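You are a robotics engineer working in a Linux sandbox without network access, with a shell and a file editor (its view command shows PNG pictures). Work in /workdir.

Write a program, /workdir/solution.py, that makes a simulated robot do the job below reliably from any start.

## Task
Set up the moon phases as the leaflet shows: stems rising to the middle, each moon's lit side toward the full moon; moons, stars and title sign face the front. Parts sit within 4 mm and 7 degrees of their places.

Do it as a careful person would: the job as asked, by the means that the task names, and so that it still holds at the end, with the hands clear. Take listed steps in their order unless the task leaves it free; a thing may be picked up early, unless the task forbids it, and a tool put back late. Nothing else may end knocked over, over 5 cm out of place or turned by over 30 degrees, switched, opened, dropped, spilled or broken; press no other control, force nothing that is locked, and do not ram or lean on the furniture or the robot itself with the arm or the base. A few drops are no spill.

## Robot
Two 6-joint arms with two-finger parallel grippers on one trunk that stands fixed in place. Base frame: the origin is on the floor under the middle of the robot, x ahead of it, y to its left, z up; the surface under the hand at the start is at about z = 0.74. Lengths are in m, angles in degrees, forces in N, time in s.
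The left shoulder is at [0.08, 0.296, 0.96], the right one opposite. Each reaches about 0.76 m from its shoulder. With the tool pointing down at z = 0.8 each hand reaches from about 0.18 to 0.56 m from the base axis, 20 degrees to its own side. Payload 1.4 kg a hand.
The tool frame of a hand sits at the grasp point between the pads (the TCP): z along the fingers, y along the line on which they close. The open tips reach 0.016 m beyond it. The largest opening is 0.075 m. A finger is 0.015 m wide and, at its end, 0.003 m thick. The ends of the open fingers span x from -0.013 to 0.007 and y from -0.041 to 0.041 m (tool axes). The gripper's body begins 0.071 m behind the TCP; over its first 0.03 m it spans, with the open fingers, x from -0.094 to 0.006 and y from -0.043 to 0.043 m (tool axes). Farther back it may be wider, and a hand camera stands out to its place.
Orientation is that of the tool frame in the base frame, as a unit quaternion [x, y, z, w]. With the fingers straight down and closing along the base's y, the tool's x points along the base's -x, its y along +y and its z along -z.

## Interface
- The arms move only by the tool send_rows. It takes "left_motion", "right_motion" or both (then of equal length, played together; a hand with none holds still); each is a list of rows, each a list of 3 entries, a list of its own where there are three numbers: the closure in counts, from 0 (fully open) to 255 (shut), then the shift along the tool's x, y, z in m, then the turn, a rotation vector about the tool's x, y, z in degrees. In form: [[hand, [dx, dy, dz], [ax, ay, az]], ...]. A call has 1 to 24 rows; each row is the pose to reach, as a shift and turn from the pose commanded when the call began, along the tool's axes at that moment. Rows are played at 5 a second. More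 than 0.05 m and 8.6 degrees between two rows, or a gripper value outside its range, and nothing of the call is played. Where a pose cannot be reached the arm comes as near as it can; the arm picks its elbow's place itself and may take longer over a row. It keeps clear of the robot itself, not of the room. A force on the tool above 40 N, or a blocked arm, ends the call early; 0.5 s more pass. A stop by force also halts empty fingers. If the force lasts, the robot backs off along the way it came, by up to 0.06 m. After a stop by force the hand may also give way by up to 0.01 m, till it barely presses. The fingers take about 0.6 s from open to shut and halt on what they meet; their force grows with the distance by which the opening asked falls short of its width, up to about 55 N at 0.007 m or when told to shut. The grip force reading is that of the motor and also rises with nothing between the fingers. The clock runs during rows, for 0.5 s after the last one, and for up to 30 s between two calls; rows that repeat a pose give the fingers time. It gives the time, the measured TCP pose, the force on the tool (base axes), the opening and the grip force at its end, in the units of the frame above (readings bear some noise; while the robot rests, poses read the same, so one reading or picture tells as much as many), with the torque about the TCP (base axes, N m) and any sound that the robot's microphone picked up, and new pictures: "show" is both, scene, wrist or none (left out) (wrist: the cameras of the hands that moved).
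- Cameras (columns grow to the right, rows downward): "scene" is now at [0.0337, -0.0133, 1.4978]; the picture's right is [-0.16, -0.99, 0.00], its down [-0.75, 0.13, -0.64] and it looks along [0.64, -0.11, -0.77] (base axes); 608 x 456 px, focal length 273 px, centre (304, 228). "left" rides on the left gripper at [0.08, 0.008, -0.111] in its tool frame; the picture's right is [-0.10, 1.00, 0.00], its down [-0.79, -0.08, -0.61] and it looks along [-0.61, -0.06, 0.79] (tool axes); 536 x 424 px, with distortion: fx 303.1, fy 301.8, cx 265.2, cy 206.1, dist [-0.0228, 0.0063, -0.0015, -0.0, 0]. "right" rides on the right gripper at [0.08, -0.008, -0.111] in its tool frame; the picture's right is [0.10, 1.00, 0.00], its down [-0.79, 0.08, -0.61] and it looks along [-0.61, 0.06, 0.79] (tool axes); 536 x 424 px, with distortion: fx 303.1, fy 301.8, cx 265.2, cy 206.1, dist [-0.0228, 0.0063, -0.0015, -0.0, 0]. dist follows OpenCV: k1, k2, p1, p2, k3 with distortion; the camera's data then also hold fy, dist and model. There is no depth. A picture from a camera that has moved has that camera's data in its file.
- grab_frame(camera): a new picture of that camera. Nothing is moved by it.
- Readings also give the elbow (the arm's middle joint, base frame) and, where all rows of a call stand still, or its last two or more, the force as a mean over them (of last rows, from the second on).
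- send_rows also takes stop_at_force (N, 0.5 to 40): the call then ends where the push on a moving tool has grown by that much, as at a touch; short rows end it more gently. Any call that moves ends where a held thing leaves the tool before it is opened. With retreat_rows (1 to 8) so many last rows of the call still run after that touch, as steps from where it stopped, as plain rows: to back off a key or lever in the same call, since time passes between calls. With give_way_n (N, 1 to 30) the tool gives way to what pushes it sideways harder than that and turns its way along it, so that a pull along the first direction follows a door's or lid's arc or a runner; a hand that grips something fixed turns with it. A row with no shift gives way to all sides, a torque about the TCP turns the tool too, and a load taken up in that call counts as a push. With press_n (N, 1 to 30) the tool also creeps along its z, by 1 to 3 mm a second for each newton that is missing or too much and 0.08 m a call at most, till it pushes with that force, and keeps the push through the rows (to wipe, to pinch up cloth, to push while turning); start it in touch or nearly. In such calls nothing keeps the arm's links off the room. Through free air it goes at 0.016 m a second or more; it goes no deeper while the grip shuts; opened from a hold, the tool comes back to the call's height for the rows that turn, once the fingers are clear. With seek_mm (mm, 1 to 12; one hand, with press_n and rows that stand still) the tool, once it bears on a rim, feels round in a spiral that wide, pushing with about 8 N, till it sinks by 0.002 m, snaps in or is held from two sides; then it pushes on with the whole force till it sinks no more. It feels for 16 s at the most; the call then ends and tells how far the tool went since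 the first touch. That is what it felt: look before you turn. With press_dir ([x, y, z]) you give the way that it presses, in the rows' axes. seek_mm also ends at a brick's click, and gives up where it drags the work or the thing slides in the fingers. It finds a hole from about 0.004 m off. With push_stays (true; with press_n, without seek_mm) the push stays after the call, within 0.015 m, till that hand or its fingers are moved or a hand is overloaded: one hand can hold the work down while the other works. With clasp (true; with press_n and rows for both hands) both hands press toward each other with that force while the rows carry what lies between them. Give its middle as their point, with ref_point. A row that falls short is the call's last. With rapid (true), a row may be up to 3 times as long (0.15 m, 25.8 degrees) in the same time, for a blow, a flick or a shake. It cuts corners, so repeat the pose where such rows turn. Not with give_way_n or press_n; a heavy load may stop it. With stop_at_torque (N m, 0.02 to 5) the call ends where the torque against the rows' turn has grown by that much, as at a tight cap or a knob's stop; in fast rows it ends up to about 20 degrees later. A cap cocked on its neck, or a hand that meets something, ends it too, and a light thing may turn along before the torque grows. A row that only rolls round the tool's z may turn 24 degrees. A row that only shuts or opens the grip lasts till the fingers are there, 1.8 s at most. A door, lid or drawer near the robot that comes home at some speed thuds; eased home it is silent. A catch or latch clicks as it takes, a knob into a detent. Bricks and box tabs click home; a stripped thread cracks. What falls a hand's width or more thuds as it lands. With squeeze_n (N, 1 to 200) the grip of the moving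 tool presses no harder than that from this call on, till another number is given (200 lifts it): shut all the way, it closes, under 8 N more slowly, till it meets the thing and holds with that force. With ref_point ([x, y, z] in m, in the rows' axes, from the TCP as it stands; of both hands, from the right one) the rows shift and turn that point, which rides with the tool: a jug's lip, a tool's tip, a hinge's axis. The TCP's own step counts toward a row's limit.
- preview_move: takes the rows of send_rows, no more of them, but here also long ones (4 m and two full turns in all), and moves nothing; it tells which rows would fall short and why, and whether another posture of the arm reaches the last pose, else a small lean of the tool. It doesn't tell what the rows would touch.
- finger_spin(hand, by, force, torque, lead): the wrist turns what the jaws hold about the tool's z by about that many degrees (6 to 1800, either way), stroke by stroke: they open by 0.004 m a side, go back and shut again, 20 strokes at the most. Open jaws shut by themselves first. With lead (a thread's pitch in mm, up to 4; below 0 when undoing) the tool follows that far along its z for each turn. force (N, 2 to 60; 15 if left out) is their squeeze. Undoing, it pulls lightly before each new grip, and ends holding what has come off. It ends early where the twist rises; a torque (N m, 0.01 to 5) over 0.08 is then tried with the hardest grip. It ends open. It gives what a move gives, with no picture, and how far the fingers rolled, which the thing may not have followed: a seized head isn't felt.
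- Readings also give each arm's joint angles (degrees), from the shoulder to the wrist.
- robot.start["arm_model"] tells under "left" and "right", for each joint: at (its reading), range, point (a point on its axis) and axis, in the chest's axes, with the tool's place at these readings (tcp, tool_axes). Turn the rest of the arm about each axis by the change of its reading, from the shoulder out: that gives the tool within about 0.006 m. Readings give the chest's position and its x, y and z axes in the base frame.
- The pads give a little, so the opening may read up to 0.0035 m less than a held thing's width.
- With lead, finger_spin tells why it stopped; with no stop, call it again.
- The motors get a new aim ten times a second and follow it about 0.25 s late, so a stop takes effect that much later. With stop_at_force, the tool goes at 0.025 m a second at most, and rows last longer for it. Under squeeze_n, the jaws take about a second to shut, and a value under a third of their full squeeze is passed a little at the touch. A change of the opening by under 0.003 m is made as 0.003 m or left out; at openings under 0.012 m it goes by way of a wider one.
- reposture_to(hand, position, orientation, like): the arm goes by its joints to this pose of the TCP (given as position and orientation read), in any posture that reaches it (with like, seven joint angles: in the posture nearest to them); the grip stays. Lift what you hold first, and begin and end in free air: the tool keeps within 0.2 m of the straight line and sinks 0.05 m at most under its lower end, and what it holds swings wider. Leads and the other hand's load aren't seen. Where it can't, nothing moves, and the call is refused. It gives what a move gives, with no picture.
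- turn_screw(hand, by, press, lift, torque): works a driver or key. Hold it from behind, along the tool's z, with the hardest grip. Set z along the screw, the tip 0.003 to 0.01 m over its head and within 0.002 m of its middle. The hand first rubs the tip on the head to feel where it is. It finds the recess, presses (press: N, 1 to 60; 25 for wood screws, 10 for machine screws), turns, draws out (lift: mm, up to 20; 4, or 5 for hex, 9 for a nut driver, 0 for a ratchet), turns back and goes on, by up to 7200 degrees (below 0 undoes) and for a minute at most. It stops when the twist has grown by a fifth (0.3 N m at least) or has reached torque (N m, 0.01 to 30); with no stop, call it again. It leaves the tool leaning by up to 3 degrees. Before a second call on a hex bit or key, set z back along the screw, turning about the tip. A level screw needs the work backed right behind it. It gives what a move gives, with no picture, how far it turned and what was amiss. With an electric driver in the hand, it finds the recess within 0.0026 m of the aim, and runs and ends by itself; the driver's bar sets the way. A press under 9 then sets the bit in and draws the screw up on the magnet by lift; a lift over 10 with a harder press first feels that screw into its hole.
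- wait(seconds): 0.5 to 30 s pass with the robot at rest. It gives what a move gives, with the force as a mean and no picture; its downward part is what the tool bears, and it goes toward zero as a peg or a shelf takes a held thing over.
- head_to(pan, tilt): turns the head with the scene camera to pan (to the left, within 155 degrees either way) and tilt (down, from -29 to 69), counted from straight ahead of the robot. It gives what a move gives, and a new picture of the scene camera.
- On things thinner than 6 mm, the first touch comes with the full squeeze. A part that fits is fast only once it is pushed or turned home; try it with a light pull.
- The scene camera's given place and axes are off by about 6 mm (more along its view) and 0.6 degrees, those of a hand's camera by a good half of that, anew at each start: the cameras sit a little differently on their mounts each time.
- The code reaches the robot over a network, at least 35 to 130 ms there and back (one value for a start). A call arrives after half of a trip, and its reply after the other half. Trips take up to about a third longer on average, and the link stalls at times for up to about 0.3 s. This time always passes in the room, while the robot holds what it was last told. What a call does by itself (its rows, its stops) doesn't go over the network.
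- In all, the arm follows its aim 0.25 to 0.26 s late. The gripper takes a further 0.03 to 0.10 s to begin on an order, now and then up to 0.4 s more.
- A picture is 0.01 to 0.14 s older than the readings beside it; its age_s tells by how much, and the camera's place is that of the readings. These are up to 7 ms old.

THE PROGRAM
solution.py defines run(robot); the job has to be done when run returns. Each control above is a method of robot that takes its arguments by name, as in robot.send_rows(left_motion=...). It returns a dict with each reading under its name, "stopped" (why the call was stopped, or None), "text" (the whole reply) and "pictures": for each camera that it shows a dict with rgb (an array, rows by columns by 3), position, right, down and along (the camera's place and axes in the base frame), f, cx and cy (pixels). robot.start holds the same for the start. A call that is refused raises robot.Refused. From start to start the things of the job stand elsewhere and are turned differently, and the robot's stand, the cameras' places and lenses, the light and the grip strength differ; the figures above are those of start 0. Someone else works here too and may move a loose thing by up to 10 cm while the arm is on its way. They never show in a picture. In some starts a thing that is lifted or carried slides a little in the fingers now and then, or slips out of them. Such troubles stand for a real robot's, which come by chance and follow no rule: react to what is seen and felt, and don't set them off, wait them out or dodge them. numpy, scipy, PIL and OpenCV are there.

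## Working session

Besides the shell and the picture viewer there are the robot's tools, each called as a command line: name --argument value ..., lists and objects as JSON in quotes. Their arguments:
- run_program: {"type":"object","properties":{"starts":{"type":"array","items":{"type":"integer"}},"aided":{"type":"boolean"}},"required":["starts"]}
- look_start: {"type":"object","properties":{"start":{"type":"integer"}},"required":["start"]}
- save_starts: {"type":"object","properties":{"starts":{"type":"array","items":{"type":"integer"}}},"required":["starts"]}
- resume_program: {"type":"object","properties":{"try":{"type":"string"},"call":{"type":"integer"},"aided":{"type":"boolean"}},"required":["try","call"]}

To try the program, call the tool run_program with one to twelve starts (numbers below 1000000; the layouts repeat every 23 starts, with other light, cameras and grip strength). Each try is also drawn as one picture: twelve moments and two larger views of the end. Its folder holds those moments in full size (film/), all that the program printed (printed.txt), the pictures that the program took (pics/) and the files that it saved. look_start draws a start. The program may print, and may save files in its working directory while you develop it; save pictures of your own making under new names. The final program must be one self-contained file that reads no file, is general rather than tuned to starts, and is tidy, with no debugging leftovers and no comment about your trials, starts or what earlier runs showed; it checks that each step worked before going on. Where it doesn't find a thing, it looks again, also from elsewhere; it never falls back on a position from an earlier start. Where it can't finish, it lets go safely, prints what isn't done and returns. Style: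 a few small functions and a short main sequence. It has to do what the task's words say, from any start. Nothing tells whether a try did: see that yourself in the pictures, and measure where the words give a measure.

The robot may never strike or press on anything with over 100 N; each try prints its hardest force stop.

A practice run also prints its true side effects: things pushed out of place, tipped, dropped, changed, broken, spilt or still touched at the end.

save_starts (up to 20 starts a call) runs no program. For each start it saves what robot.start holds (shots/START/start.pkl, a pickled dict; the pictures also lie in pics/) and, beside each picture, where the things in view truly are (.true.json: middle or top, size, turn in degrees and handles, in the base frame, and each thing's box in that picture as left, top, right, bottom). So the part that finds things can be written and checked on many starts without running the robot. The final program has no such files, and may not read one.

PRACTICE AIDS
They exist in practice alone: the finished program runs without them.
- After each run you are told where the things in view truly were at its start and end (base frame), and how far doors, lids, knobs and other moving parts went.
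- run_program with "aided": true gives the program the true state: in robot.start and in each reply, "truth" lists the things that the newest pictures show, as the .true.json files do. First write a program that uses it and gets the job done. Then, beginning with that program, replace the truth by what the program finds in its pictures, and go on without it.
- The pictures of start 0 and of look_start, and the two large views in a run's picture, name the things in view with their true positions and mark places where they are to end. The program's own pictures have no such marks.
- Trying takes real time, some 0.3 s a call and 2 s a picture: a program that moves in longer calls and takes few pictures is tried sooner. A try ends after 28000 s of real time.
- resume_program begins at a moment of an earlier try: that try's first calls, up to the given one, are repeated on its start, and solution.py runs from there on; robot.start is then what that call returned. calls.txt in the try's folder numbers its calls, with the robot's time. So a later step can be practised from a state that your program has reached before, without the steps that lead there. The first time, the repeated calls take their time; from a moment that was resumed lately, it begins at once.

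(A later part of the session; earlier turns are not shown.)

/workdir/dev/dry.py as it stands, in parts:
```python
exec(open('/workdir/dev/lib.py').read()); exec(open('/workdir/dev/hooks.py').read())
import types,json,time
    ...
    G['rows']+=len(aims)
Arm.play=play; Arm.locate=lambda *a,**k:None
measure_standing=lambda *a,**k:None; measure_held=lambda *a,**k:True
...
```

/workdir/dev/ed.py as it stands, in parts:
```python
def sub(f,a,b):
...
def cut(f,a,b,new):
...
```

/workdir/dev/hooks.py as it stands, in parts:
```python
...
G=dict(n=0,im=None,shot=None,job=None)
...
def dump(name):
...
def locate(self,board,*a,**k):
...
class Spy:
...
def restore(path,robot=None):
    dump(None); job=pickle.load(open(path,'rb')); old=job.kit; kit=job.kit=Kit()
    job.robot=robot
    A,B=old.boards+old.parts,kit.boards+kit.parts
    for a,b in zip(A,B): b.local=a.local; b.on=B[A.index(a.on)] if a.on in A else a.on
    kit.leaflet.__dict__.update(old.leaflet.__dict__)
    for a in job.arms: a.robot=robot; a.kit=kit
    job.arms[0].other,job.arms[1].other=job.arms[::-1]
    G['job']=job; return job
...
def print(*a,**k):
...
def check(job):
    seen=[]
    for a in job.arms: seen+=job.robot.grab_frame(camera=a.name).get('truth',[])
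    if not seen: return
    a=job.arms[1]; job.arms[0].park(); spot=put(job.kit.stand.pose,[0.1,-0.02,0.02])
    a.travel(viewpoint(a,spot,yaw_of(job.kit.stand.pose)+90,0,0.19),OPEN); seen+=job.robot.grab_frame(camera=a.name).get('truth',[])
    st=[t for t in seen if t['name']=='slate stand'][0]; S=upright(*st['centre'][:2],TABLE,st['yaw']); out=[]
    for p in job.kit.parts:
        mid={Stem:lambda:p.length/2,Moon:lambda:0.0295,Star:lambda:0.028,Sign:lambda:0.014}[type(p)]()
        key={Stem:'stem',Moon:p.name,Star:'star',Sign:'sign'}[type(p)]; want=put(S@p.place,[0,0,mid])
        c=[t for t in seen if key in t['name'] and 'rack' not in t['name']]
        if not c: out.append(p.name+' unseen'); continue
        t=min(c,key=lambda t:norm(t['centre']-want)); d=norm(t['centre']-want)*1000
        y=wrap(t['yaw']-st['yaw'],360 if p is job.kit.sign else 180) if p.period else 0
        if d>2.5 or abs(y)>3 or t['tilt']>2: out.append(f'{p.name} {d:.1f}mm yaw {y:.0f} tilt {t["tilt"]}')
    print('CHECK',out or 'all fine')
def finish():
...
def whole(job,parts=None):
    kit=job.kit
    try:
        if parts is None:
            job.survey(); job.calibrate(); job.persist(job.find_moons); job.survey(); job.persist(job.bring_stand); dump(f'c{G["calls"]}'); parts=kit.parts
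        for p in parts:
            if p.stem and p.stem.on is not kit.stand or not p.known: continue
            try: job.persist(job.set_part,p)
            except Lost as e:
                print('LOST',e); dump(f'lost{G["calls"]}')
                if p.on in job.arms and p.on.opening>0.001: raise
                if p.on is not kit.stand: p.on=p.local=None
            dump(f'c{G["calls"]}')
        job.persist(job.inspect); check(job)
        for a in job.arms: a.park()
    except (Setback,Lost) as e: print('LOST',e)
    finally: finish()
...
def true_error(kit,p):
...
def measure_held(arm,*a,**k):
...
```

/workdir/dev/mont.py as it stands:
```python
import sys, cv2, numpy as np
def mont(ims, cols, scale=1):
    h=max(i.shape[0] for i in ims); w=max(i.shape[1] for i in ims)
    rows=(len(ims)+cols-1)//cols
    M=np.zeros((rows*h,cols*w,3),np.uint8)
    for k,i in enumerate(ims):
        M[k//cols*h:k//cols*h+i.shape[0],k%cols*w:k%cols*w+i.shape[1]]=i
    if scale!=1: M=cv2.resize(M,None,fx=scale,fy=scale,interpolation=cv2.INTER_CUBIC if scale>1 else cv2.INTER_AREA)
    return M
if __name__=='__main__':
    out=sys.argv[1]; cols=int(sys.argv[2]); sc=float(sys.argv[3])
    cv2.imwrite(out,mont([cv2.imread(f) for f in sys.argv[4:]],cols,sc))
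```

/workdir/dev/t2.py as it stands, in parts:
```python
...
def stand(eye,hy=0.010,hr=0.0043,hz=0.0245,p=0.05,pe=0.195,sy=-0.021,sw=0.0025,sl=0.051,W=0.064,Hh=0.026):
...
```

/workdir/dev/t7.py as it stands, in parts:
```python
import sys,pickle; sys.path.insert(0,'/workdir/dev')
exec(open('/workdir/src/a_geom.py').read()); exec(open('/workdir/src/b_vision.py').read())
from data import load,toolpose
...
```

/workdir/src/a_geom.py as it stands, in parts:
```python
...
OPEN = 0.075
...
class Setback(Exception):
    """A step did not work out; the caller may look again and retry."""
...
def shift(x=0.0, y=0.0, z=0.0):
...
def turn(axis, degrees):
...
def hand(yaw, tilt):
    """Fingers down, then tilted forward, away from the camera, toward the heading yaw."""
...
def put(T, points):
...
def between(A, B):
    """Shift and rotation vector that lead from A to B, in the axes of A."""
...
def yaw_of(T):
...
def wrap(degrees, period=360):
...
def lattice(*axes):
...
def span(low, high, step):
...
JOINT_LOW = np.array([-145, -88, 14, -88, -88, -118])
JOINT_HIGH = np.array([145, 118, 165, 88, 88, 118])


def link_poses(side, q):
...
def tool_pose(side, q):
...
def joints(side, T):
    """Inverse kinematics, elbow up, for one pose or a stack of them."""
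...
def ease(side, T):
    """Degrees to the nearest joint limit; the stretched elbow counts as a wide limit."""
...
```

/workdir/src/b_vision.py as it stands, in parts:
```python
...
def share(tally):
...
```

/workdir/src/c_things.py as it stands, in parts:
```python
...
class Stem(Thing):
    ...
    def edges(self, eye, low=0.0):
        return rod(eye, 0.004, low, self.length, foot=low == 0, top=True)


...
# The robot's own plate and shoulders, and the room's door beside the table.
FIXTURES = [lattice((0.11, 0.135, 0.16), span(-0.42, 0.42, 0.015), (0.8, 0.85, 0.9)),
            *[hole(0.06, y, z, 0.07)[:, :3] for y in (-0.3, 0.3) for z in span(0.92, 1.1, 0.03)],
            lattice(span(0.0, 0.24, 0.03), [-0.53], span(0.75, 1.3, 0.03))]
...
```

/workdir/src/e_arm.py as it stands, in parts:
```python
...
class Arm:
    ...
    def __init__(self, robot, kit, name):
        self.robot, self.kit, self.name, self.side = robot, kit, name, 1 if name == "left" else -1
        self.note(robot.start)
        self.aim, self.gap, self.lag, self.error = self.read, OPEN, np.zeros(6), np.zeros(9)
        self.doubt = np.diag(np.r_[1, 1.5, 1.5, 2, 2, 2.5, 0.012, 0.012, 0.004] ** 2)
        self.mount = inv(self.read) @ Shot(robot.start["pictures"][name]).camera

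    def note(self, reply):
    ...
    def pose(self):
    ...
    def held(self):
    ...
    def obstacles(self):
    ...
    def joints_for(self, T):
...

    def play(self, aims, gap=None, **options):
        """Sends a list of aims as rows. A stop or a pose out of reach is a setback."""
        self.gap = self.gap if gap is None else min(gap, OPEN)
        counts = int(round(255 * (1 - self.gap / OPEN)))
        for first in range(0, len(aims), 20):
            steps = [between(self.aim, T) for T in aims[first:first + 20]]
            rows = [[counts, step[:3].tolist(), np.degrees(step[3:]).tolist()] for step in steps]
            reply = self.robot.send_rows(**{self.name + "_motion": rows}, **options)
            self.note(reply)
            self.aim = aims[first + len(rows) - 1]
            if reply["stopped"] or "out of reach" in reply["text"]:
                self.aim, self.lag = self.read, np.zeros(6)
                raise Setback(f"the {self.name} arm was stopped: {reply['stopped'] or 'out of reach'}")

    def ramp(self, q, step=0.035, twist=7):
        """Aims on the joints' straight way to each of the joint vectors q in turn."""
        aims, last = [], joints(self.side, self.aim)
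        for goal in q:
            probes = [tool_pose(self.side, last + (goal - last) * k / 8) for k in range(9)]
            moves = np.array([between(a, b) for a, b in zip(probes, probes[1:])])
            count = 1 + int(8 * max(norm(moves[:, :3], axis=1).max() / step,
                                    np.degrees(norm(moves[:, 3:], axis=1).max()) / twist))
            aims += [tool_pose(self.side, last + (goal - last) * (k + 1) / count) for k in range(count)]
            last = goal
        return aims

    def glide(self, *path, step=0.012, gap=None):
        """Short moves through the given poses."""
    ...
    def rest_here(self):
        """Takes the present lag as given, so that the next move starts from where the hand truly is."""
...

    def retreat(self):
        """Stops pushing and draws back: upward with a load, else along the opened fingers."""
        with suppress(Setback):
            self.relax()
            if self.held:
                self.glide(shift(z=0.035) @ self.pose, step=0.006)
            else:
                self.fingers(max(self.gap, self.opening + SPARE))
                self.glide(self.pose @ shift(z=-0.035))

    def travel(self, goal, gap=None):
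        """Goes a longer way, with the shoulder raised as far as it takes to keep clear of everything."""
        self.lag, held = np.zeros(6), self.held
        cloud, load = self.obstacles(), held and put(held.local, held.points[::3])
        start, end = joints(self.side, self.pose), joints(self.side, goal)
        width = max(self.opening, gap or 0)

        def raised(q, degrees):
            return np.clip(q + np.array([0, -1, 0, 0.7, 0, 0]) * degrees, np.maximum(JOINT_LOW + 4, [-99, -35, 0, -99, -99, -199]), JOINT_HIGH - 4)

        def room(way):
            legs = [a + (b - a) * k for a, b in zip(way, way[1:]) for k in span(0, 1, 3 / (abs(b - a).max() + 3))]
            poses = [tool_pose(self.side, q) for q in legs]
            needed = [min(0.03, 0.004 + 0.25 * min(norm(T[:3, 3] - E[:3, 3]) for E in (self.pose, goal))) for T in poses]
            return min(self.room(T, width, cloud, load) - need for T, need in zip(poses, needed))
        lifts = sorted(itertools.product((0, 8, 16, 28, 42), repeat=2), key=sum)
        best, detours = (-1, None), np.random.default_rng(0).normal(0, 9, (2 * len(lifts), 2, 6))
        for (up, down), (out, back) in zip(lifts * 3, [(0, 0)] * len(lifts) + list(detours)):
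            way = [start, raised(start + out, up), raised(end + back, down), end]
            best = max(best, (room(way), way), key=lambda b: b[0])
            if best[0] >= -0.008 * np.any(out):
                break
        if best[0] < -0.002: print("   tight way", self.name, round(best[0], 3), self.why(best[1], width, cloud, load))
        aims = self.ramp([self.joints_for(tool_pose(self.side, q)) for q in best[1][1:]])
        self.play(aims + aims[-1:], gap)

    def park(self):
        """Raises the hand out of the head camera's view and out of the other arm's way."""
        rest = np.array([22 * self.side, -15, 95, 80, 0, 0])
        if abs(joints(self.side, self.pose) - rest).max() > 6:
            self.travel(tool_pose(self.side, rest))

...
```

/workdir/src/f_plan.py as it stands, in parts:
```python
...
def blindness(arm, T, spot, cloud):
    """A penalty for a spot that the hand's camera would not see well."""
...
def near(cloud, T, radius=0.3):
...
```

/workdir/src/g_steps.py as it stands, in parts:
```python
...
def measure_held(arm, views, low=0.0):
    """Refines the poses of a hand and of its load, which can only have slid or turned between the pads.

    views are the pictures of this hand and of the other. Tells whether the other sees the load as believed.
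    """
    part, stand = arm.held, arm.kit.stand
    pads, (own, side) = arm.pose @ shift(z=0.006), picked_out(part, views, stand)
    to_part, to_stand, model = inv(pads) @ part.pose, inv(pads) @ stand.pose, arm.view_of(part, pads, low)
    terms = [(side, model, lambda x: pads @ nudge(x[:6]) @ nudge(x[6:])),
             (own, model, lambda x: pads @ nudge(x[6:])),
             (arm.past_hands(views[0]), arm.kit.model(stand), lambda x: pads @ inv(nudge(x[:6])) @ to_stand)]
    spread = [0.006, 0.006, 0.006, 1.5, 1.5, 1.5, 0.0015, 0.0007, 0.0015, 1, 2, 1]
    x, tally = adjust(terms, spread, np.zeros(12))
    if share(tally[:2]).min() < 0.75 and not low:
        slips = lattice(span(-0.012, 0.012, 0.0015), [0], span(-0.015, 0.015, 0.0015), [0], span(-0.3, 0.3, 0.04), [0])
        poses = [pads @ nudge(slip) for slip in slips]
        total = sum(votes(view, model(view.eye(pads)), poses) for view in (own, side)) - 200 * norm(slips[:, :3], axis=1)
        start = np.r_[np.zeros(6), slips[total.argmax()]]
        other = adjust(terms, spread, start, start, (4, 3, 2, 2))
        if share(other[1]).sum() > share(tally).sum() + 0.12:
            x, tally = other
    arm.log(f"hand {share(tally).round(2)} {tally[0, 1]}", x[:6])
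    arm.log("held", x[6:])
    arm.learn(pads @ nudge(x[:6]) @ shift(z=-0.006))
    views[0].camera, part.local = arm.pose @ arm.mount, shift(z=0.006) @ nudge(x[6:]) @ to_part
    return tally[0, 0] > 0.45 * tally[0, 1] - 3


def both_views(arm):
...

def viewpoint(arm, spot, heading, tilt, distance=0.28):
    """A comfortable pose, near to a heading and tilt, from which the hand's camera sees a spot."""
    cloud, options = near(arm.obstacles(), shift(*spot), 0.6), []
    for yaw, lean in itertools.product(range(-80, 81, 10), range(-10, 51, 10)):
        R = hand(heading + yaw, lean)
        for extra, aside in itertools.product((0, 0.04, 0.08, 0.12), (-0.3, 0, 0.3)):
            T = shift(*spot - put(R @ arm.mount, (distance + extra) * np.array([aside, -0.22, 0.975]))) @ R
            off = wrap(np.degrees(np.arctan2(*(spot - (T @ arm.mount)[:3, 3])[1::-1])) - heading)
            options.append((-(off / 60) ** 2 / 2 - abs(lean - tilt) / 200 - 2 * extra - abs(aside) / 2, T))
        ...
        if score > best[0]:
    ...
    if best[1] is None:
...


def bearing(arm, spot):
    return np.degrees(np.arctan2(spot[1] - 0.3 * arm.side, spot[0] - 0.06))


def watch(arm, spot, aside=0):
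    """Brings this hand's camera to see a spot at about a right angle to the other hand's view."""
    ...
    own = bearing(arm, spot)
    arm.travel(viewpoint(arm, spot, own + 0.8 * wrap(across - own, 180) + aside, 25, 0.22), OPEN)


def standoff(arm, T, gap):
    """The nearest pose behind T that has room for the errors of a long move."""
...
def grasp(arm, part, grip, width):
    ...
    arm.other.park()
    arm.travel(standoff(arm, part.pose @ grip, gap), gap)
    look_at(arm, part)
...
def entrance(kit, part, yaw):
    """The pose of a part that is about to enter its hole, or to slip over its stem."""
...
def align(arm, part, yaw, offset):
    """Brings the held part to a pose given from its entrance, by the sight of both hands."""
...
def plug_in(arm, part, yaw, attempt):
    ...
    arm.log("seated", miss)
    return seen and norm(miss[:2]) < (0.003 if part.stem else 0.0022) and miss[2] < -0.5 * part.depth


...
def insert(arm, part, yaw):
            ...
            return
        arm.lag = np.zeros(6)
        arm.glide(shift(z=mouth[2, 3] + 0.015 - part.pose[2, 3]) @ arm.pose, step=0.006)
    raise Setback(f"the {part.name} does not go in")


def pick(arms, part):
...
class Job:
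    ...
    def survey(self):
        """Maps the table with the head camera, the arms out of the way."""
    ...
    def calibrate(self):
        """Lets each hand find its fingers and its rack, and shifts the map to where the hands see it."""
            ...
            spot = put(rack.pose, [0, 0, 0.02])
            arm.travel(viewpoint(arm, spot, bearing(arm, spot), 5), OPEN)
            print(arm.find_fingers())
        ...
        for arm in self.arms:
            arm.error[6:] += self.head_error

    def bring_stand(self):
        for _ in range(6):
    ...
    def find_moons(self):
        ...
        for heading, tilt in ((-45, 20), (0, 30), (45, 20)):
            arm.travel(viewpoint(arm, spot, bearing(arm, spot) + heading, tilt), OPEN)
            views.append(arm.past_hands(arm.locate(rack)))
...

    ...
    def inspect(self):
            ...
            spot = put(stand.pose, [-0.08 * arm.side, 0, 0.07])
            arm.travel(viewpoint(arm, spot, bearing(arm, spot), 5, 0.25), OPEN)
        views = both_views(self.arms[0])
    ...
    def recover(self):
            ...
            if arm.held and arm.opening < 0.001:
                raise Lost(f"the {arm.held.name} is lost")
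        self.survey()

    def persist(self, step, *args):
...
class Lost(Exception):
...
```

```bash
cd /workdir; rm -rf /tmp/src_old; cp -r src /tmp/src_old; cat solution.py | head -30; cat > /tmp/e1.py <<'EOF'
import sys; sys.path.insert(0,'/workdir/dev')
from ed import *
sub('g_steps.py',"norm(miss[:2]) < (0.003 if part.stem else 0.0022)","norm(miss[:2]) < 0.0045")
sub('g_steps.py',"""        arm.lag = np.zeros(6)
        arm.glide(shift(z=mouth[2, 3] + 0.015 - part.pose[2, 3]) @ arm.pose, step=0.006)
""","""        arm.draw_up(mouth[2, 3] + 0.012 - part.pose[2, 3])
""")
sub('g_steps.py',"""- 200 * norm(slips[:, :3], axis=1)
""","""- abs(slips) @ [200, 0, 200, 0, 15, 0]
""")
sub('g_steps.py',"share(tally).sum() + 0.12","share(tally).sum() + 0.25")
sub('c_things.py',"""        return rod(eye, 0.004, low, self.length, foot=low == 0, top=True)
""","""        if isinstance(self.on, Arm):
            return rod(eye, 0.004, low, max(low + 0.004, inv(self.local)[2, 3] - 0.012), foot=low == 0, step=0.002)
        return rod(eye, 0.004, low, self.length, foot=low == 0, top=True)
""")
sub('c_things.py',"lattice((0.11, 0.135, 0.16), span(-0.42, 0.42, 0.015), (0.8, 0.85, 0.9))","lattice((0.11, 0.135, 0.16), span(-0.42, 0.42, 0.015), (0.8, 0.85, 0.9)),\n            lattice((0.11, 0.14), span(-0.15, 0.15, 0.015), (0.93, 0.96))")
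sub('e_arm.py',"""    def retreat(self):""","""    def draw_up(self, height):
        \"\"\"Lifts a held part straight out of its seat, easing it round so that it does not jam.\"\"\"
        start, lead = self.pose, 0.0
        while self.pose[2, 3] < start[2, 3] + height:
            if lead > 0.035:
                raise Setback(f"the {self.held.name} is stuck")
            was, rock = self.pose[2, 3], 0.002 * (lead > 0.018)
            drift = (start - self.pose)[:2, 3] / 2
            self.play([shift(*drift * k / 4 + rock * np.array(way), 0.0015 * k) @ self.aim
                       for k, way in enumerate(((1, 1), (-1, 1), (-1, -1), (0, 0)), 1)])
            lead += 0.006 - (self.pose[2, 3] - was)
        self.rest_here()

    def retreat(self):""")
sub('e_arm.py',"""                self.glide(shift(z=0.035) @ self.pose, step=0.006)
            else:""","""                self.draw_up(0.025)
            else:""")
cut('e_arm.py',"    def play(self","    def ramp",'''    def rows(self, aims):
        counts = int(round(255 * (1 - self.gap / OPEN)))
        steps = [between(self.aim, T) for T in aims]
        return {self.name + "_motion": [[counts, step[:3].tolist(), np.degrees(step[3:]).tolist()] for step in steps]}

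    def can_play(self, aims):
        return "fall short" not in self.robot.preview_move(**self.rows(aims[::-(1 + len(aims) // 24)][::-1]))["text"]

    def play(self, aims, gap=None):
        """Sends a list of aims as rows. A stop or a pose out of reach is a setback."""
        self.gap = self.gap if gap is None else min(gap, OPEN)
        for first in range(0, len(aims), 20):
            reply = self.robot.send_rows(**self.rows(aims[first:first + 20]))
            self.note(reply)
            self.aim = aims[first:first + 20][-1]
            if reply["stopped"] or "out of reach" in reply["text"]:
                self.aim, self.lag = self.read, np.zeros(6)
                raise Setback(f"the {self.name} arm was stopped: {reply['stopped'] or 'out of reach'}")

''')
cut('e_arm.py',"    def travel(self","    def park",'''    def way_room(self, way, gap, cloud, load):
        """How much more room than needed there is on a way through joint vectors; less is needed near its ends."""
        legs = [a + (b - a) * k for a, b in zip(way, way[1:]) for k in span(0, 1, 3 / (abs(b - a).max() + 3))]
        poses = [tool_pose(self.side, q) for q in legs]
        needed = [min(0.03, 0.004 + 0.25 * min(norm((T - end)[:3, 3]) for end in (poses[0], poses[-1]))) for T in poses]
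        return min(self.room(T, gap, cloud, load) - need for T, need in zip(poses, needed))

    def way_to(self, goal, gap):
        """Aims for a longer way, with the shoulder raised as far as it takes to keep clear of everything."""
        self.lag, held = np.zeros(6), self.held
        cloud, load = self.obstacles(), held and put(held.local, held.points[::3])
        start, end = joints(self.side, self.pose), joints(self.side, goal)
        lifts, rise = sorted(itertools.product((0, 8, 16, 28, 42), repeat=2), key=sum), np.array([0, -1, 0, 0.7, 0, 0])
        best, detours = (-1, None), np.random.default_rng(0).normal(0, 9, (2 * len(lifts), 2, 6))
        for (up, down), (out, back) in zip(lifts * 3, [(0, 0)] * len(lifts) + list(detours)):
            way = [start, *np.clip([start + out + up * rise, end + back + down * rise], WAY_LOW, JOINT_HIGH - 4), end]
            room = self.way_room(way, max(self.opening, gap or 0), cloud, load)
            if room > best[0]:
                aims = self.ramp([np.clip(self.joints_for(tool_pose(self.side, q)), JOINT_LOW, JOINT_HIGH) for q in way[1:]])
                if self.can_play(aims):
                    best, chosen = (room, aims + aims[-1:]), way
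            if best[0] >= -0.008 * np.any(out):
                break
        if -1 < best[0] < -0.002: print("   tight way", self.name, round(best[0], 3), self.why(chosen, max(self.opening, gap or 0), cloud, load))
        return best[1]

    def travel(self, *goals, gap=None):
        """Goes to the first of the goals to which there is a way."""
        for goal in goals:
            aims = self.way_to(goal, gap)
            if aims:
                return self.play(aims, gap)
        raise Setback(f"the {self.name} arm finds no way")

''')
sub('a_geom.py',"JOINT_HIGH = np.array([145, 118, 165, 88, 88, 118])\n","JOINT_HIGH = np.array([145, 118, 165, 88, 88, 118])\nWAY_LOW = np.array([-99, -35, 18, -84, -84, -114])\n")
cut('g_steps.py',"def viewpoint(","def bearing",'''def look_from(arm, spot, heading, tilt, distance=0.28, shunned=None):
    """Brings the hand's camera to see a spot from near a heading and tilt, and not along the shunned heading."""
    cloud, options = near(arm.obstacles(), shift(*spot), 0.6), []
    for yaw, lean in itertools.product(range(-80, 81, 10), range(-10, 51, 10)):
        R = hand(heading + yaw, lean)
        for extra, aside in itertools.product((0, 0.04, 0.08, 0.12), (-0.3, 0, 0.3)):
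            T = shift(*spot - put(R @ arm.mount, (distance + extra) * np.array([aside, -0.22, 0.975]))) @ R
            sight = np.degrees(np.arctan2(*(spot - (T @ arm.mount)[:3, 3])[1::-1]))
            along = 0 if shunned is None else max(0, 1 - abs(wrap(sight - shunned, 180)) / 25)
            options.append((-(wrap(sight - heading) / 60) ** 2 / 2 - abs(lean - tilt) / 200 - 2 * extra - abs(aside) / 2 - along, T))
    easy, best = ease(arm.side, np.array([T for _, T in options])), []
    for score, T in sorted([(s + min(e / 12, 1), T) for (s, T), e in zip(options, easy) if e > 4], key=lambda o: -o[0]):
        if len(best) < 6 or score > best[-1][0]:
            score -= 4 * max(0, 1 - arm.room(T, OPEN, cloud) / 0.03) + blindness(arm, T, spot, cloud)
            best = sorted(best + [(score, T)], key=lambda b: -b[0])[:6]
    arm.travel(*[T for _, T in best], gap=OPEN)


''')
sub('g_steps.py',"arm.travel(viewpoint(arm, spot, own + 0.8 * wrap(across - own, 180) + aside, 25, 0.22), OPEN)","look_from(arm, spot, own + 0.8 * wrap(across - own, 180) + aside, 25, 0.22, yaw_of(arm.kit.stand.pose))")
sub('g_steps.py',"arm.travel(viewpoint(arm, spot, bearing(arm, spot), 5), OPEN)","look_from(arm, spot, bearing(arm, spot), 5)")
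sub('g_steps.py',"arm.travel(viewpoint(arm, spot, bearing(arm, spot) + heading, tilt), OPEN)","look_from(arm, spot, bearing(arm, spot) + heading, tilt)")
sub('g_steps.py',"arm.travel(viewpoint(arm, spot, bearing(arm, spot), 5, 0.25), OPEN)","look_from(arm, spot, bearing(arm, spot), 5, 0.25)")
sub('g_steps.py',"arm.travel(standoff(arm, part.pose @ grip, gap), gap)","arm.travel(standoff(arm, part.pose @ grip, gap), gap=gap)")
sub('g_steps.py',"""            arm.error[6:] += self.head_error
""","""            arm.error[6:] += self.head_error
            arm.usual = arm.error.copy()
""")
sub('g_steps.py',"""                raise Lost(f"the {arm.held.name} is lost")
""","""                raise Lost(f"the {arm.held.name} is lost")
            arm.error = arm.usual.copy()
""")
sub('e_arm.py',"""        self.doubt = np.diag(""","""        self.usual = np.zeros(9)
        self.doubt = np.diag(""")
EOF
python /tmp/e1.py; sed -i 's/a.travel(viewpoint(a,spot,yaw_of(job.kit.stand.pose)+90,0,0.19),OPEN)/look_from(a,spot,yaw_of(job.kit.stand.pose)+90,0,0.19)/' dev/hooks.py
sed -i 's/^Arm.play=play; /Arm.can_play=lambda *a:True; Arm.play=play; /' dev/dry.py
sed -i "s/    for a in job.arms: a.robot=robot; a.kit=kit/    for a in job.arms: a.robot=robot; a.kit=kit; a.__dict__.setdefault('usual',a.error.copy())/" dev/hooks.py
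grep -h "slot \|ends\|title sign" runs/028_start1/dbg/log.txt runs/028_start11/dbg/log.txt runs/028_start15/dbg/log.txt runs/029_start12/dbg/log.txt | grep -v "TRUE\|final" | head -70;  grep -h "^title sign" runs/033*/dbg/log.txt
```

```text
exec(open('/workdir/dev/lib.py').read()); exec(open('/workdir/dev/hooks.py').read())
def run(robot):
    print=builtins.print
    job=Job(robot); arm=job.arms[1]; job.arms[0].park()
    def ok(T):
        d=between(arm.aim,T); o=robot.preview_move(right_motion=[[0,d[:3].tolist(),np.degrees(d[3:]).tolist()]]); return o['text']
    arm.travel(shift(0.35,-0.15,0.95)@hand(50,20))
    print(ok(shift(0.35,-0.1,0.95)@hand(50,20)))
    print(ok(shift(0.1,0,0.95)@hand(50,20)))
    for yaw,tilt in ((0,0),(0,40),(70,10),(70,40),(100,40)):
      for y in (-0.1,0,0.1):
        out=[]
        for z in (0.8,0.86,0.92,1.0):
            lo,hi=0.08,0.4; why=''
            for _ in range(5):
                x=(lo+hi)/2; t=ok(shift(x,y,z)@hand(yaw,tilt))
                if 'short by' in t: lo=x; why=t
                else: hi=x
            T=shift(hi,y,z)@hand(yaw,tilt); L=link_poses(-1,joints(-1,T)); B=[np.c_[put(M,l[:,:3]),l[:,3]] for M,l in zip(L,LINK_BALLS)]
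            H=np.vstack([put(T,np.vstack(finger_corners(OPEN))),B[3][:,:3]]); w=B[2][(B[2][:,0]-B[2][:,3]).argmin()]
            out.append(f"{hi:.2f}{'B' if 'body' in why else 'j'} h{(H[H[:,0].argmin()]*100).round().astype(int)} w{((w[:3]-[w[3],0,0])*100).round().astype(int)}")
        print(yaw,tilt,y,*out)
title sign left 0.004 tilt 10 [-0.02  0.    0.03] 0 0.8597591685567166
  [298] l slot [-3.2  1.4  3.2 12.1  2.8 -0.3]
  [298] l slot [-2.4 -2.5  1.5 13.5  2.9  0.5]
  [298] l slot [ 1.2 -2.1 -0.1 13.3  4.3  0.2]
  [298] l slot [ 1.3 -1.2 -3.5 13.7  0.8  0.1]
   ends [-49.62   0.18   6.02  50.33   0.61   3.02]
  [304] l slot [-3.8  2.   2.8 12.2  3.3 -0.3]
  [304] l slot [-1.9 -2.8  1.5 13.5  2.8  0.6]
  [304] l slot [ 1.3 -1.9 -0.6 13.4  4.2  0.2]
  [304] l slot [ 1.2 -0.6 -4.2 14.   1.2 -0.1]
   ends [-49.54   0.39   5.71  50.43   0.68   3.1 ]
CHECK ['gibbous moon 1.6mm yaw 0 tilt 3', 'half moon 1.7mm yaw 0 tilt 4', 'half moon 2.1mm yaw 1 tilt 4', 'crescent moon 2.2mm yaw -1 tilt 4', 'crescent moon 1.7mm yaw 0 tilt 3', 'star 389.8mm yaw -1 tilt 0', 'title sign unseen']
title sign right 0.004 tilt 0 [-0.02 -0.    0.03] 0 0.8494077097921078
  [301] r slot [-2.   1.4  0.2 11.9  2.6 -0.2]
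  [301] r slot [-4.4  0.3  0.5 13.7  3.1 -0. ]
  [301] r slot [-1.2  0.4  0.7 13.7  3.8  0.7]
  [301] r slot [-1.2  0.3 -2.1 13.7  0.5  0.8]
   ends [-51.13  -0.41   7.8   48.85   1.38   6.94]
  [313] r slot [-2.7  1.3  0.3 11.9  2.8 -0. ]
  [313] r slot [-4.2  0.5  0.5 13.6  3.1  0.1]
  [313] r slot [-1.6  0.1  1.  13.5  4.   0.7]
  [313] r slot [ 0.9 -0.4 -2.3 13.3  0.3  0.4]
   ends [-49.75  -0.72   7.05  50.24   0.58   6.17]
  [323] r slot [-3.2  0.7 -1.  11.8  3.1 -0.1]
  [323] r slot [-4.6 -0.3 -1.  13.8  3.5 -0.3]
  [323] r slot [-1.5  0.7 -1.6 14.   4.   0.5]
  [323] r slot [-1.3  0.3 -0.2 13.6  1.   0.6]
   ends [-51.97  -0.34   9.82  48.     1.37   8.18]
  [331] r slot [-2.4  2.   0.2 12.   2.6 -0.6]
  [331] r slot [-4.4  1.1 -0.1 13.8  3.5 -0.3]
  [331] r slot [-1.2  0.2 -0.3 13.9  3.9  0.5]
  [331] r slot [-1.2 -0.   0.4 13.3  1.   0.5]
   ends [-51.76  -0.62  10.27  48.21   0.84   8.59]
  [340] r slot [-2.8  1.9 -2.4 12.1  3.1 -0.3]
  [340] r slot [-4.3 -0.4 -2.5 13.6  3.5 -0. ]
  [340] r slot [-1.5 -0.6 -1.9 13.4  4.2  0.5]
  [340] r slot [-1.5 -0.  -4.8 12.8  1.   0.3]
   ends [-52.3   -0.58   5.28  47.63   0.42   1.69]
CHECK ['gibbous moon 1.8mm yaw -1 tilt 4', 'gibbous moon 2.0mm yaw 0 tilt 4', 'half moon 2.4mm yaw 0 tilt 4', 'half moon 2.2mm yaw 0 tilt 4', 'crescent moon 2.3mm yaw -1 tilt 3', 'crescent moon 2.8mm yaw 2 tilt 5', 'star 389.9mm yaw 0 tilt 0', 'title sign unseen']
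title sign left 0.004 tilt 10 [-0.02  0.    0.03] 0 0.8486917422501683
  [330] l slot [-2.7  1.5 -1.2 12.3  3.2  0.3]
  [330] l slot [-1.6 -0.2 -2.5 13.3  2.6  0.8]
  [330] l slot [-1.1 -0.6 -1.2 13.3  4.3  0.8]
  [330] l slot [-0.9 -0.  -4.6 13.8  1.   1. ]
   ends [-51.78   0.69   4.63  48.18   2.47   2.41]
CHECK ['half moon 2.1mm yaw -1 tilt 4', 'half moon 1.3mm yaw 0 tilt 4', 'crescent moon 1.8mm yaw 2 tilt 3', 'crescent moon 1.9mm yaw 1 tilt 4', 'star 389.7mm yaw 0 tilt 0', 'title sign unseen']
title sign left 0.004 tilt 10 [-0.02  0.    0.03] 0 0.8799899400976622
  [314] l slot [-3.3  1.3  2.  11.9  3.  -0.1]
  [314] l slot [-1.9 -1.1 -0.2 13.4  2.7  0.4]
  [314] l slot [ 0.4 -1.2 -1.  13.   4.4  0.6]
  [314] l slot [ 0.3 -0.3 -4.2 13.8  1.1  0.5]
   ends [-50.59   0.39   4.43  49.38   1.96   2.53]
CHECK ['gibbous moon 1.5mm yaw 0 tilt 3', 'half moon 1.9mm yaw 0 tilt 3', 'half moon 1.7mm yaw 0 tilt 4', 'crescent moon 1.5mm yaw -1 tilt 3', 'crescent moon 1.9mm yaw -1 tilt 3', 'star 390.0mm yaw 0 tilt 0', 'title sign unseen']
title sign left 0.004 tilt 0 [0.02 0.   0.03] 0 0.8853585298914688
title sign left 0.004 tilt 0 [0.02 0.   0.03] 0 0.8951486855883726
```

```bash
cd /workdir; cat > dev/sol_sign.py <<'EOF'
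exec(open('/workdir/dev/lib.py').read()); exec(open('/workdir/dev/hooks.py').read())
_cloud=Kit.cloud
def ghost(self,*skip):
    return np.vstack([_cloud(self,*skip)]+[put(self.stand.pose@p.place,p.points) for p in self.parts[:-1]])
VAR={'0':((-3,1.5,6.5,3),(-3,1.5,-4,3),(-3,-10,-5,3),(9,-8,-6,3),(8,-6,-13,-1)),
     '1':((-2.5,2,5,1.5),(-2.5,2,-6,1.5),(9,2,-7,1.5),(7,2,-9,-1),(4,-8,-9,-1),(0,-5,-13,0)),
     '2':((-2.5,1.5,5,1.5),(-2.5,1.5,-5,1.5),(-2.5,-5,-5,1.5),(10,-2,-6,1),(8,-4,-10,-1),(-6,-5,-10,0),(8,-5,-11,0),(0,-5,-13,0)),
     '3':((-2,1.5,4,0.5),(-2,1.5,-7,0.5),(9,0,-8,0.5),(-8,0,-9,0),(8,-6,-10,0),(-8,-6,-11,0),(0,-5,-13,0))}
def attempt(arm,sign,stages):
    s=1 if inv(sign.local)[0,3]<0 else -1
    def at(x, y, z, pitch):
        return turn("x", -sign.lean) @ shift(s*x / 1000, y / 1000, z / 1000) @ turn("y", s*pitch) @ turn("x", sign.lean)
    align(arm, sign, 0, at(*stages[0]))
    mouth, to_tool = entrance(arm.kit, sign, 0), inv(sign.local)
    for stage in stages[1:]:
        arm.glide(mouth @ at(*stage) @ to_tool, step=0.003)
        arm.log("slot", between(mouth @ turn("x", -sign.lean), sign.pose))
    seen = measure_held(arm, both_views(arm), 0.005)
    ends = put(inv(arm.kit.stand.pose @ sign.place) @ sign.pose, [(-0.05, 0, 0), (0.05, 0, 0)])
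    return seen,(ends*1000).round(1).ravel(),true_error(arm.kit,sign)[16:]
def run(robot):
    job=G['job']=Job(Spy(robot)); kit=job.kit; sign=kit.sign
    try:
        job.survey(); job.calibrate(); job.survey(); job.persist(job.bring_stand); Kit.cloud=ghost; dump(f'c{G["calls"]}')
        pick(job.arms,sign); arm=sign.on; mouth=entrance(kit,sign,0); builtins.print(arm.name,inv(sign.local)[:3,3])
        arm.travel(mouth @ shift(z=0.02) @ inv(sign.local)); arm.locate(kit.stand); watch(arm.other,put(mouth,[0,0,0.005])); dump(f'c{G["calls"]}')
        for k in '0123'*3:
            print('VARIANT',k); r=attempt(arm,sign,VAR[k]); builtins.print(k,*r)
            arm.draw_up(mouth[2,3]+0.012-sign.pose[2,3])
    finally: finish()
EOF
cp dev/sol_sign.py solution.py
```

```text
(no output)
```

run_program --starts '[6,11]' --aided true

```text
start 6: the program ran to its end; ended at 460 s after 366 calls; force stops 0; side effects: moon plate is still touched; picture: runs/035_start6/film.png
truly, at the start (base frame, m): slate stand middle [0.514, 0.024, 0.753], turned -99.0 degrees; shortest stem middle [0.428, -0.346, 0.769], turned 100.0 degrees; crescent moon middle [0.43, 0.324, 0.783], turned -93.0 degrees; short stem middle [0.482, -0.28, 0.78], turned 100.0 degrees; half moon middle [0.552, 0.374, 0.783], turned 87.0 degrees; tall stem middle [0.566, -0.377, 0.791], turned 100.0 degrees; gibbous moon middle [0.373, 0.397, 0.783], turned -93.0 degrees; tallest stem middle [0.556, -0.323, 0.802], turned 100.0 degrees; full moon middle [0.493, 0.391, 0.783], turned -93.0 degrees; tall stem middle [0.502, -0.389, 0.791], turned 100.0 degrees; gibbous moon middle [0.489, 0.311, 0.783], turned 87.0 degrees; short stem middle [0.546, -0.269, 0.78], turned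 100.0 degrees; half moon middle [0.37, 0.317, 0.783], turned 87.0 degrees; shortest stem middle [0.418, -0.292, 0.769], turned 100.0 degrees; crescent moon middle [0.434, 0.404, 0.783], turned -93.0 degrees; star pin middle [0.438, -0.4, 0.772], turned -80.0 degrees
truly, at the end (base frame, m): slate stand middle [0.409, 0.012, 0.753], turned -82.0 degrees; crescent moon middle [0.43, 0.324, 0.783], turned -93.0 degrees; short stem middle [0.482, -0.28, 0.78], turned 100.0 degrees; half moon middle [0.552, 0.374, 0.783], turned 87.0 degrees; tall stem middle [0.566, -0.377, 0.791], turned 100.0 degrees; gibbous moon middle [0.373, 0.397, 0.783], turned -93.0 degrees; tallest stem middle [0.556, -0.323, 0.802], turned 100.0 degrees; full moon middle [0.493, 0.391, 0.783], turned -93.0 degrees; short stem middle [0.546, -0.269, 0.78], turned 100.0 degrees; half moon middle [0.37, 0.317, 0.783], turned 87.0 degrees; shortest stem middle [0.418, -0.292, 0.769], turned 100.0 degrees; crescent moon middle [0.434, 0.404, 0.783], turned -93.0 degrees; star pin middle [0.492, -0.334, 0.772], turned -80.0 degrees; title sign middle [0.382, 0.008, 0.796], turned -83.0 degrees; slotted block middle [0.294, 0.016, 0.747], turned -68.0 degrees; stem rack middle [0.495, -0.334, 0.749], turned -80.0 degrees
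left [0.02 0.   0.03]
0 True [-47.8   0.8   4.   52.1   1.1   7.4] 
1 True [-47.8   1.7   9.8  52.2   0.3   8.7] 
2 True [-48.3   0.9   5.8  51.7   1.2   7.1] 
3 True [-47.9   0.3   7.9  52.1   1.4   7.4] 
0 True [-46.7   1.    4.4  53.3   1.4   7.4] 
1 True [-48.    0.3   7.9  52.   -0.2   7.8] 
2 True [-47.7   1.    7.3  52.3   1.5   7.4] 
3 True [-48.9   1.3   3.3  51.1   2.1   3.1] 
0 True [-49.4   1.    3.6  50.6   2.2   4.2] 
1 True [-47.8   1.1   9.1  52.1  -0.6   7.7] 
2 True [-49.9   0.9   3.5  50.1   1.9   3.4] 
3 True [-49.3   0.6   7.3  50.7   0.9   6.4]

start 11: the program crashed; ended at 66 s after 52 calls; force stops 0; side effects: none; picture: runs/035_start11/film.png
truly, at the start (base frame, m): slate stand middle [0.481, -0.078, 0.753], turned -85.0 degrees; shortest stem middle [0.392, -0.425, 0.769], turned 92.0 degrees; crescent moon middle [0.488, 0.221, 0.783], turned -76.0 degrees; short stem middle [0.455, -0.368, 0.78], turned 92.0 degrees; half moon middle [0.591, 0.304, 0.783], turned 104.0 degrees; tall stem middle [0.524, -0.476, 0.791], turned 92.0 degrees; gibbous moon middle [0.413, 0.274, 0.783], turned -76.0 degrees; tallest stem middle [0.522, -0.421, 0.802], turned 92.0 degrees; full moon middle [0.529, 0.304, 0.783], turned -76.0 degrees; tall stem middle [0.459, -0.478, 0.791], turned 92.0 degrees; gibbous moon middle [0.549, 0.226, 0.783], turned 104.0 degrees; short stem middle [0.52, -0.366, 0.78], turned 92.0 degrees; half moon middle [0.432, 0.197, 0.783], turned 104.0 degrees; shortest stem middle [0.39, -0.37, 0.769], turned 92.0 degrees; crescent moon middle [0.468, 0.299, 0.783], turned -76.0 degrees; star pin middle [0.394, -0.48, 0.772], turned -88.0 degrees
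truly, at the end (base frame, m): slate stand middle [0.423, -0.003, 0.753], turned -70.0 degrees; crescent moon middle [0.488, 0.221, 0.783], turned -76.0 degrees; half moon middle [0.591, 0.304, 0.783], turned 104.0 degrees; gibbous moon middle [0.413, 0.274, 0.783], turned -76.0 degrees; full moon middle [0.529, 0.304, 0.783], turned -76.0 degrees; gibbous moon middle [0.549, 0.226, 0.783], turned 104.0 degrees; half moon middle [0.432, 0.197, 0.783], turned 104.0 degrees; crescent moon middle [0.468, 0.299, 0.783], turned -76.0 degrees; title sign middle [0.377, -0.188, 0.764], turned -108.0 degrees; slotted block middle [0.376, -0.194, 0.747], turned -108.0 degrees; stem rack middle [0.46, -0.423, 0.749], turned -88.0 degrees; leaflet middle [0.708, -0.085, 0.873], turned -101.0 degrees; moon rack middle [0.509, 0.262, 0.752], turned -76.0 degrees

Traceback (most recent call last):
  File "solution.py", line 25, in run
    pick(job.arms,sign); arm=sign.on; mouth=entrance(kit,sign,0); builtins.print(arm.name,inv(sign.local)[:3,3])
    ~~~~^^^^^^^^^^^^^^^
  File "/workdir/src/g_steps.py", line 235, in pick
    arm.glide(shift(z=0.035) @ arm.pose, step=0.006)
    ~~~~~~~~~^^^^^^^^^^^^^^^^^^^^^^^^^^^^^^^^^^^^^^^
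  File "/workdir/src/e_arm.py", line 91, in glide
    self.play(aims + aims[-1:], gap)
    ~~~~~~~~~^^^^^^^^^^^^^^^^^^^^^^^
  File "/workdir/src/e_arm.py", line 74, in play
    raise Setback(f"the {self.name} arm was stopped: {reply['stopped'] or 'out of reach'}")
<run_path>.Setback: the right arm was stopped: stopped in row 7 (right hand): the held thing left the tool; the commanded pose is now the measured one
```

```bash
cd /workdir; grep -h "slot \|VARIANT\|TRUE\|align" runs/035_start6/dbg/log.txt | awk '/VARIANT/{print; next} /align/{a=$0; next} /TRUE/{t=$0; next} {if(a){print a, t; a=""}; print}' | sed 's/  */ /g' | head -64
```

```text
VARIANT 0
 [21] l align [ 0.7 -0.4 -0. 0.6 0.9 0.2] 
 [21] l slot [ 2.6 2.2 -1.3 12.6 -2.5 0.7]
 [21] l slot [ 4.1 -0. -1.5 13.7 -3.1 0.6]
 [21] l slot [ 2.1 1.7 -0.6 14.5 -4.6 0.7]
 [21] l slot [ 1.9 1.1 -2. 13.7 -1.1 0.5]
VARIANT 1
 [29] l align [-0.6 0.4 -1.3 -0. 0.3 0. ] 
 [29] l slot [ 2.4 2.6 2.1 12.4 -1.2 0.2]
 [29] l slot [ 0.7 3.8 2.7 13.3 -2.5 0.5]
 [29] l slot [ 0.8 3.6 1.1 13.4 -0.2 -0.2]
 [29] l slot [ 2.6 0.6 0.7 14.2 0.2 -0.6]
 [29] l slot [ 2.4 0.9 0.3 14.2 0.2 -0.4]
VARIANT 2
 [37] l align [ 0.4 0.4 -0.2 0. 0.7 0. ] 
 [37] l slot [ 3.2 1.6 -1.8 12.4 -1. 0.6]
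 [37] l slot [ 3.5 0.7 -1.9 13.4 -1.3 0.6]
 [37] l slot [ 1.3 2.4 -1.7 14. -2.6 0.7]
 [37] l slot [ 1.3 1.2 -2.2 13.5 -0.9 0.6]
 [37] l slot [ 2.7 -0. -0.2 13.5 0.8 0.6]
 [37] l slot [ 0.7 2.4 -2.2 14.5 -0.9 0.7]
 [37] l slot [ 2.1 0.5 -1.7 14. -0.2 0.2]
VARIANT 3
 [49] l align [ 0.7 1.2 0.3 -0.3 -0.6 0.1] 
 [49] l slot [ 2.9 1.7 -1.3 12.2 -0.5 0.1]
 [49] l slot [ 1.2 3.6 -2.2 13.2 -1.9 0.3]
 [49] l slot [ 3.2 0.9 -0.2 12.4 1. 0.5]
 [49] l slot [ 1.6 2.8 -2.3 14. -1.3 0.5]
 [49] l slot [ 3.5 0.2 -0.3 13.6 0.9 0.7]
 [49] l slot [ 2.3 1.8 -1.3 14. 0.1 0.6]
VARIANT 0
 [57] l align [ 0.5 -0.2 -0.9 0. 0.3 -0.1] 
 [57] l slot [ 3.1 1.4 -1.6 12.1 -2.6 0.4]
 [57] l slot [ 4.3 0.6 -1.7 13.7 -3.1 0.7]
 [57] l slot [ 2.3 1.9 -1. 14.3 -4.6 0.6]
 [57] l slot [ 2.9 1.4 -2.6 13.6 -1.4 0.3]
VARIANT 1
 [65] l align [-0.5 -0.2 0.2 -0.4 0.2 -0.3] 
 [65] l slot [ 2.2 2.6 1.6 12.5 -0.9 0.2]
 [65] l slot [ 1. 3.7 2.6 13.4 -2.5 0.4]
 [65] l slot [ 1. 3.5 1.1 13.5 -0.4 -0.2]
 [65] l slot [ 1.5 -0.3 0.2 14. 0.1 -0.3]
 [65] l slot [ 1. 0.6 -0.4 13.9 0. -0.1]
VARIANT 2
 [73] l align [-0.2 -0.6 -0.3 -0.6 -0.1 -0.1] 
 [73] l slot [ 3.3 1.3 -2.1 12.1 -1.6 0.5]
 [73] l slot [ 3.6 0.7 -2.2 13. -1.8 0.4]
 [73] l slot [ 1.5 3. -2.1 13.7 -2.7 0.7]
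 [73] l slot [ 2.4 1.5 -2.7 13.6 -1.5 0.5]
 [73] l slot [ 3.8 0.5 -0.7 13.5 0.3 0.4]
 [73] l slot [ 1.7 2.2 -2.5 14.3 -1.5 0.4]
 [73] l slot [ 2.7 1.3 -2.1 14. -0.7 0.2]
VARIANT 3
 [81] l align [-0.7 0. 2.1 -1. 0.1 0. ] 
 [81] l slot [ 1.1 1.5 -3.3 12.3 -0.4 0.6]
 [81] l slot [-0.5 3.2 -3. 12.9 -1.5 0.7]
 [81] l slot [ 1.8 1.7 -4.7 12.7 0.8 0.6]
 [81] l slot [ 1. 2.1 -3.9 14.1 -1.5 0.5]
 [81] l slot [ 2. 1.3 -4.7 13.5 0.7 0.6]
 [81] l slot [ 1.8 2. -5.5 14. -0.1 0.7]
VARIANT 0
 [87] l align [ 0.2 0.7 0.7 -0.7 -0.3 0.2] 
 [87] l slot [ 2.8 2.1 2.4 12.2 -2.8 0.5]
 [87] l slot [ 4.1 -0.3 0.2 14. -2.8 0.5]
```

```bash
cd /workdir; for r in 035_start6 028_start11 033_start22; do ls runs/$r/dbg | grep '^c' | tr -d c | sort -n | tail -3 | tr '\n' ' '; echo; done
python - <<'EOF'
s=open('/workdir/dev/sol_sign.py').read()
i=s.index("VAR={"); j=s.index("def attempt")
s=s[:i]+"""VAR={'A':((-1.5,1.5,5,1),(-1.5,1.5,-3,1),(16,0,-3,1),(10,-6,-5,0),(-14,-4,-6,0),(14,-4,-7,0),(0,-5,-12,0)),
     'B':((0,1,4,0),(0,1,-3,0),(0,-5,-3,0),(14,-3,-4,0),(-14,-3,-5,0),(14,-4,-7,0),(-14,-4,-8,0),(0,-5,-12,0)),
     'C':((-2.5,1.5,6.5,3),(-2.5,1.5,-4,3),(-2.5,-6,-4,3),(10,-2,-3,3),(10,-2,3,3),(10,-2,-3,2),(10,-2,3,1),(8,-4,-12,-1)),
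     'D':((0,0.5,3,0),)}
"""+s[j:]
s=s.replace("    seen = measure_held","""    if len(stages)==1:
        o=arm.robot.send_rows(**arm.rows([arm.aim]*3),press_n=4,seek_mm=4,press_dir=(inv(arm.aim)[:3,:3]@[0,0,-1]).tolist()); arm.note(o); arm.aim=arm.read; arm.lag=np.zeros(6)
        arm.log("slot", between(mouth @ turn("x", -sign.lean), sign.pose))
    seen = measure_held""")
i=s.index("def run(robot)")
s=s[:i]+'''def run(robot):
    job=restore(PKL,Spy(robot)); kit=job.kit; sign=kit.sign; Kit.cloud=ghost
    try:
        if sign.on not in job.arms:
            pick(job.arms,sign); arm=sign.on; mouth=entrance(kit,sign,0); builtins.print(arm.name,inv(sign.local)[:3,3])
            arm.travel(mouth @ shift(z=0.02) @ inv(sign.local)); arm.locate(kit.stand); watch(arm.other,put(mouth,[0,0,0.005])); dump(f'c{G["calls"]}')
        arm=sign.on; mouth=entrance(kit,sign,0)
        for k in ORDER:
            print('VARIANT',k); r=attempt(arm,sign,VAR[k]); builtins.print(k,*r)
            arm.draw_up(mouth[2,3]+0.012-sign.pose[2,3])
    finally: finish()
'''
open('/workdir/dev/sol_sign2.py','w').write(s)
EOF
```

```text
40.pkl 62.pkl 
712.pkl 760.pkl 906.pkl 
845.pkl 888.pkl 1087.pkl 
```

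```bash
cd /workdir; (echo "PKL='/workdir/runs/035_start6/dbg/c62.pkl'; ORDER='ABC'*3+'DD'"; cat dev/sol_sign2.py) > solution.py
```

```text
(no output)
```

resume_program --try "035_start6" --call 62 --aided true

```text
start 6: the program ran to its end; ended at 452 s after 265 calls; force stops 0; side effects: moon plate is still touched; picture: runs/036_start6/film.png
truly, at the start (base frame, m): slate stand middle [0.514, 0.024, 0.753], turned -99.0 degrees; shortest stem middle [0.428, -0.346, 0.769], turned 100.0 degrees; crescent moon middle [0.43, 0.324, 0.783], turned -93.0 degrees; short stem middle [0.482, -0.28, 0.78], turned 100.0 degrees; half moon middle [0.552, 0.374, 0.783], turned 87.0 degrees; tall stem middle [0.566, -0.377, 0.791], turned 100.0 degrees; gibbous moon middle [0.373, 0.397, 0.783], turned -93.0 degrees; tallest stem middle [0.556, -0.323, 0.802], turned 100.0 degrees; full moon middle [0.493, 0.391, 0.783], turned -93.0 degrees; tall stem middle [0.502, -0.389, 0.791], turned 100.0 degrees; gibbous moon middle [0.489, 0.311, 0.783], turned 87.0 degrees; short stem middle [0.546, -0.269, 0.78], turned 100.0 degrees; half moon middle [0.37, 0.317, 0.783], turned 87.0 degrees; shortest stem middle [0.418, -0.292, 0.769], turned 100.0 degrees; crescent moon middle [0.434, 0.404, 0.783], turned -93.0 degrees; star pin middle [0.438, -0.4, 0.772], turned -80.0 degrees
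truly, at the end (base frame, m): slate stand middle [0.409, 0.013, 0.753], turned -82.0 degrees; crescent moon middle [0.43, 0.324, 0.783], turned -93.0 degrees; short stem middle [0.482, -0.28, 0.78], turned 100.0 degrees; tall stem middle [0.566, -0.377, 0.791], turned 100.0 degrees; gibbous moon middle [0.373, 0.397, 0.783], turned -93.0 degrees; tallest stem middle [0.556, -0.323, 0.802], turned 100.0 degrees; short stem middle [0.546, -0.269, 0.78], turned 100.0 degrees; half moon middle [0.37, 0.317, 0.783], turned 87.0 degrees; shortest stem middle [0.418, -0.292, 0.769], turned 100.0 degrees; crescent moon middle [0.434, 0.404, 0.783], turned -93.0 degrees; star pin middle [0.492, -0.334, 0.772], turned -80.0 degrees; title sign middle [0.385, 0.01, 0.795], turned -82.0 degrees; slotted block middle [0.294, 0.016, 0.747], turned -68.0 degrees; stem rack middle [0.495, -0.334, 0.749], turned -80.0 degrees; leaflet middle [0.749, 0.067, 0.873], turned -100.0 degrees; moon rack middle [0.461, 0.358, 0.752], turned -93.0 degrees
A True [-49.1   0.9   3.5  50.9   1.7   5.2] 
B True [-43.9   0.7   5.8  56.    0.8   7.2] 
C True [-49.8   0.9   5.4  50.2   1.3   6.9] 
A True [-49.2   1.1   3.4  50.8   1.7   5.3] 
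B True [-49.    1.1   4.4  50.9   2.7   2.5] 
C True [-50.    0.8   3.5  50.    1.7   4.7] 
A True [-48.2   1.    3.2  51.8   2.    3. ] 
B True [-47.7   0.5   4.6  52.3   1.9   4. ] 
C True [-49.5   0.6   3.   50.5   1.4   4.3] 
D True [-49.    1.4   4.4  50.9   2.3   3. ] 
D True [-49.8   1.3   2.9  50.2   2.9   2.3]
```

```bash
cd /workdir; (echo "PKL='/workdir/runs/028_start11/dbg/c760.pkl'; ORDER='ABC'*3+'DD'"; cat dev/sol_sign2.py) > solution.py
```

```text
(no output)
```

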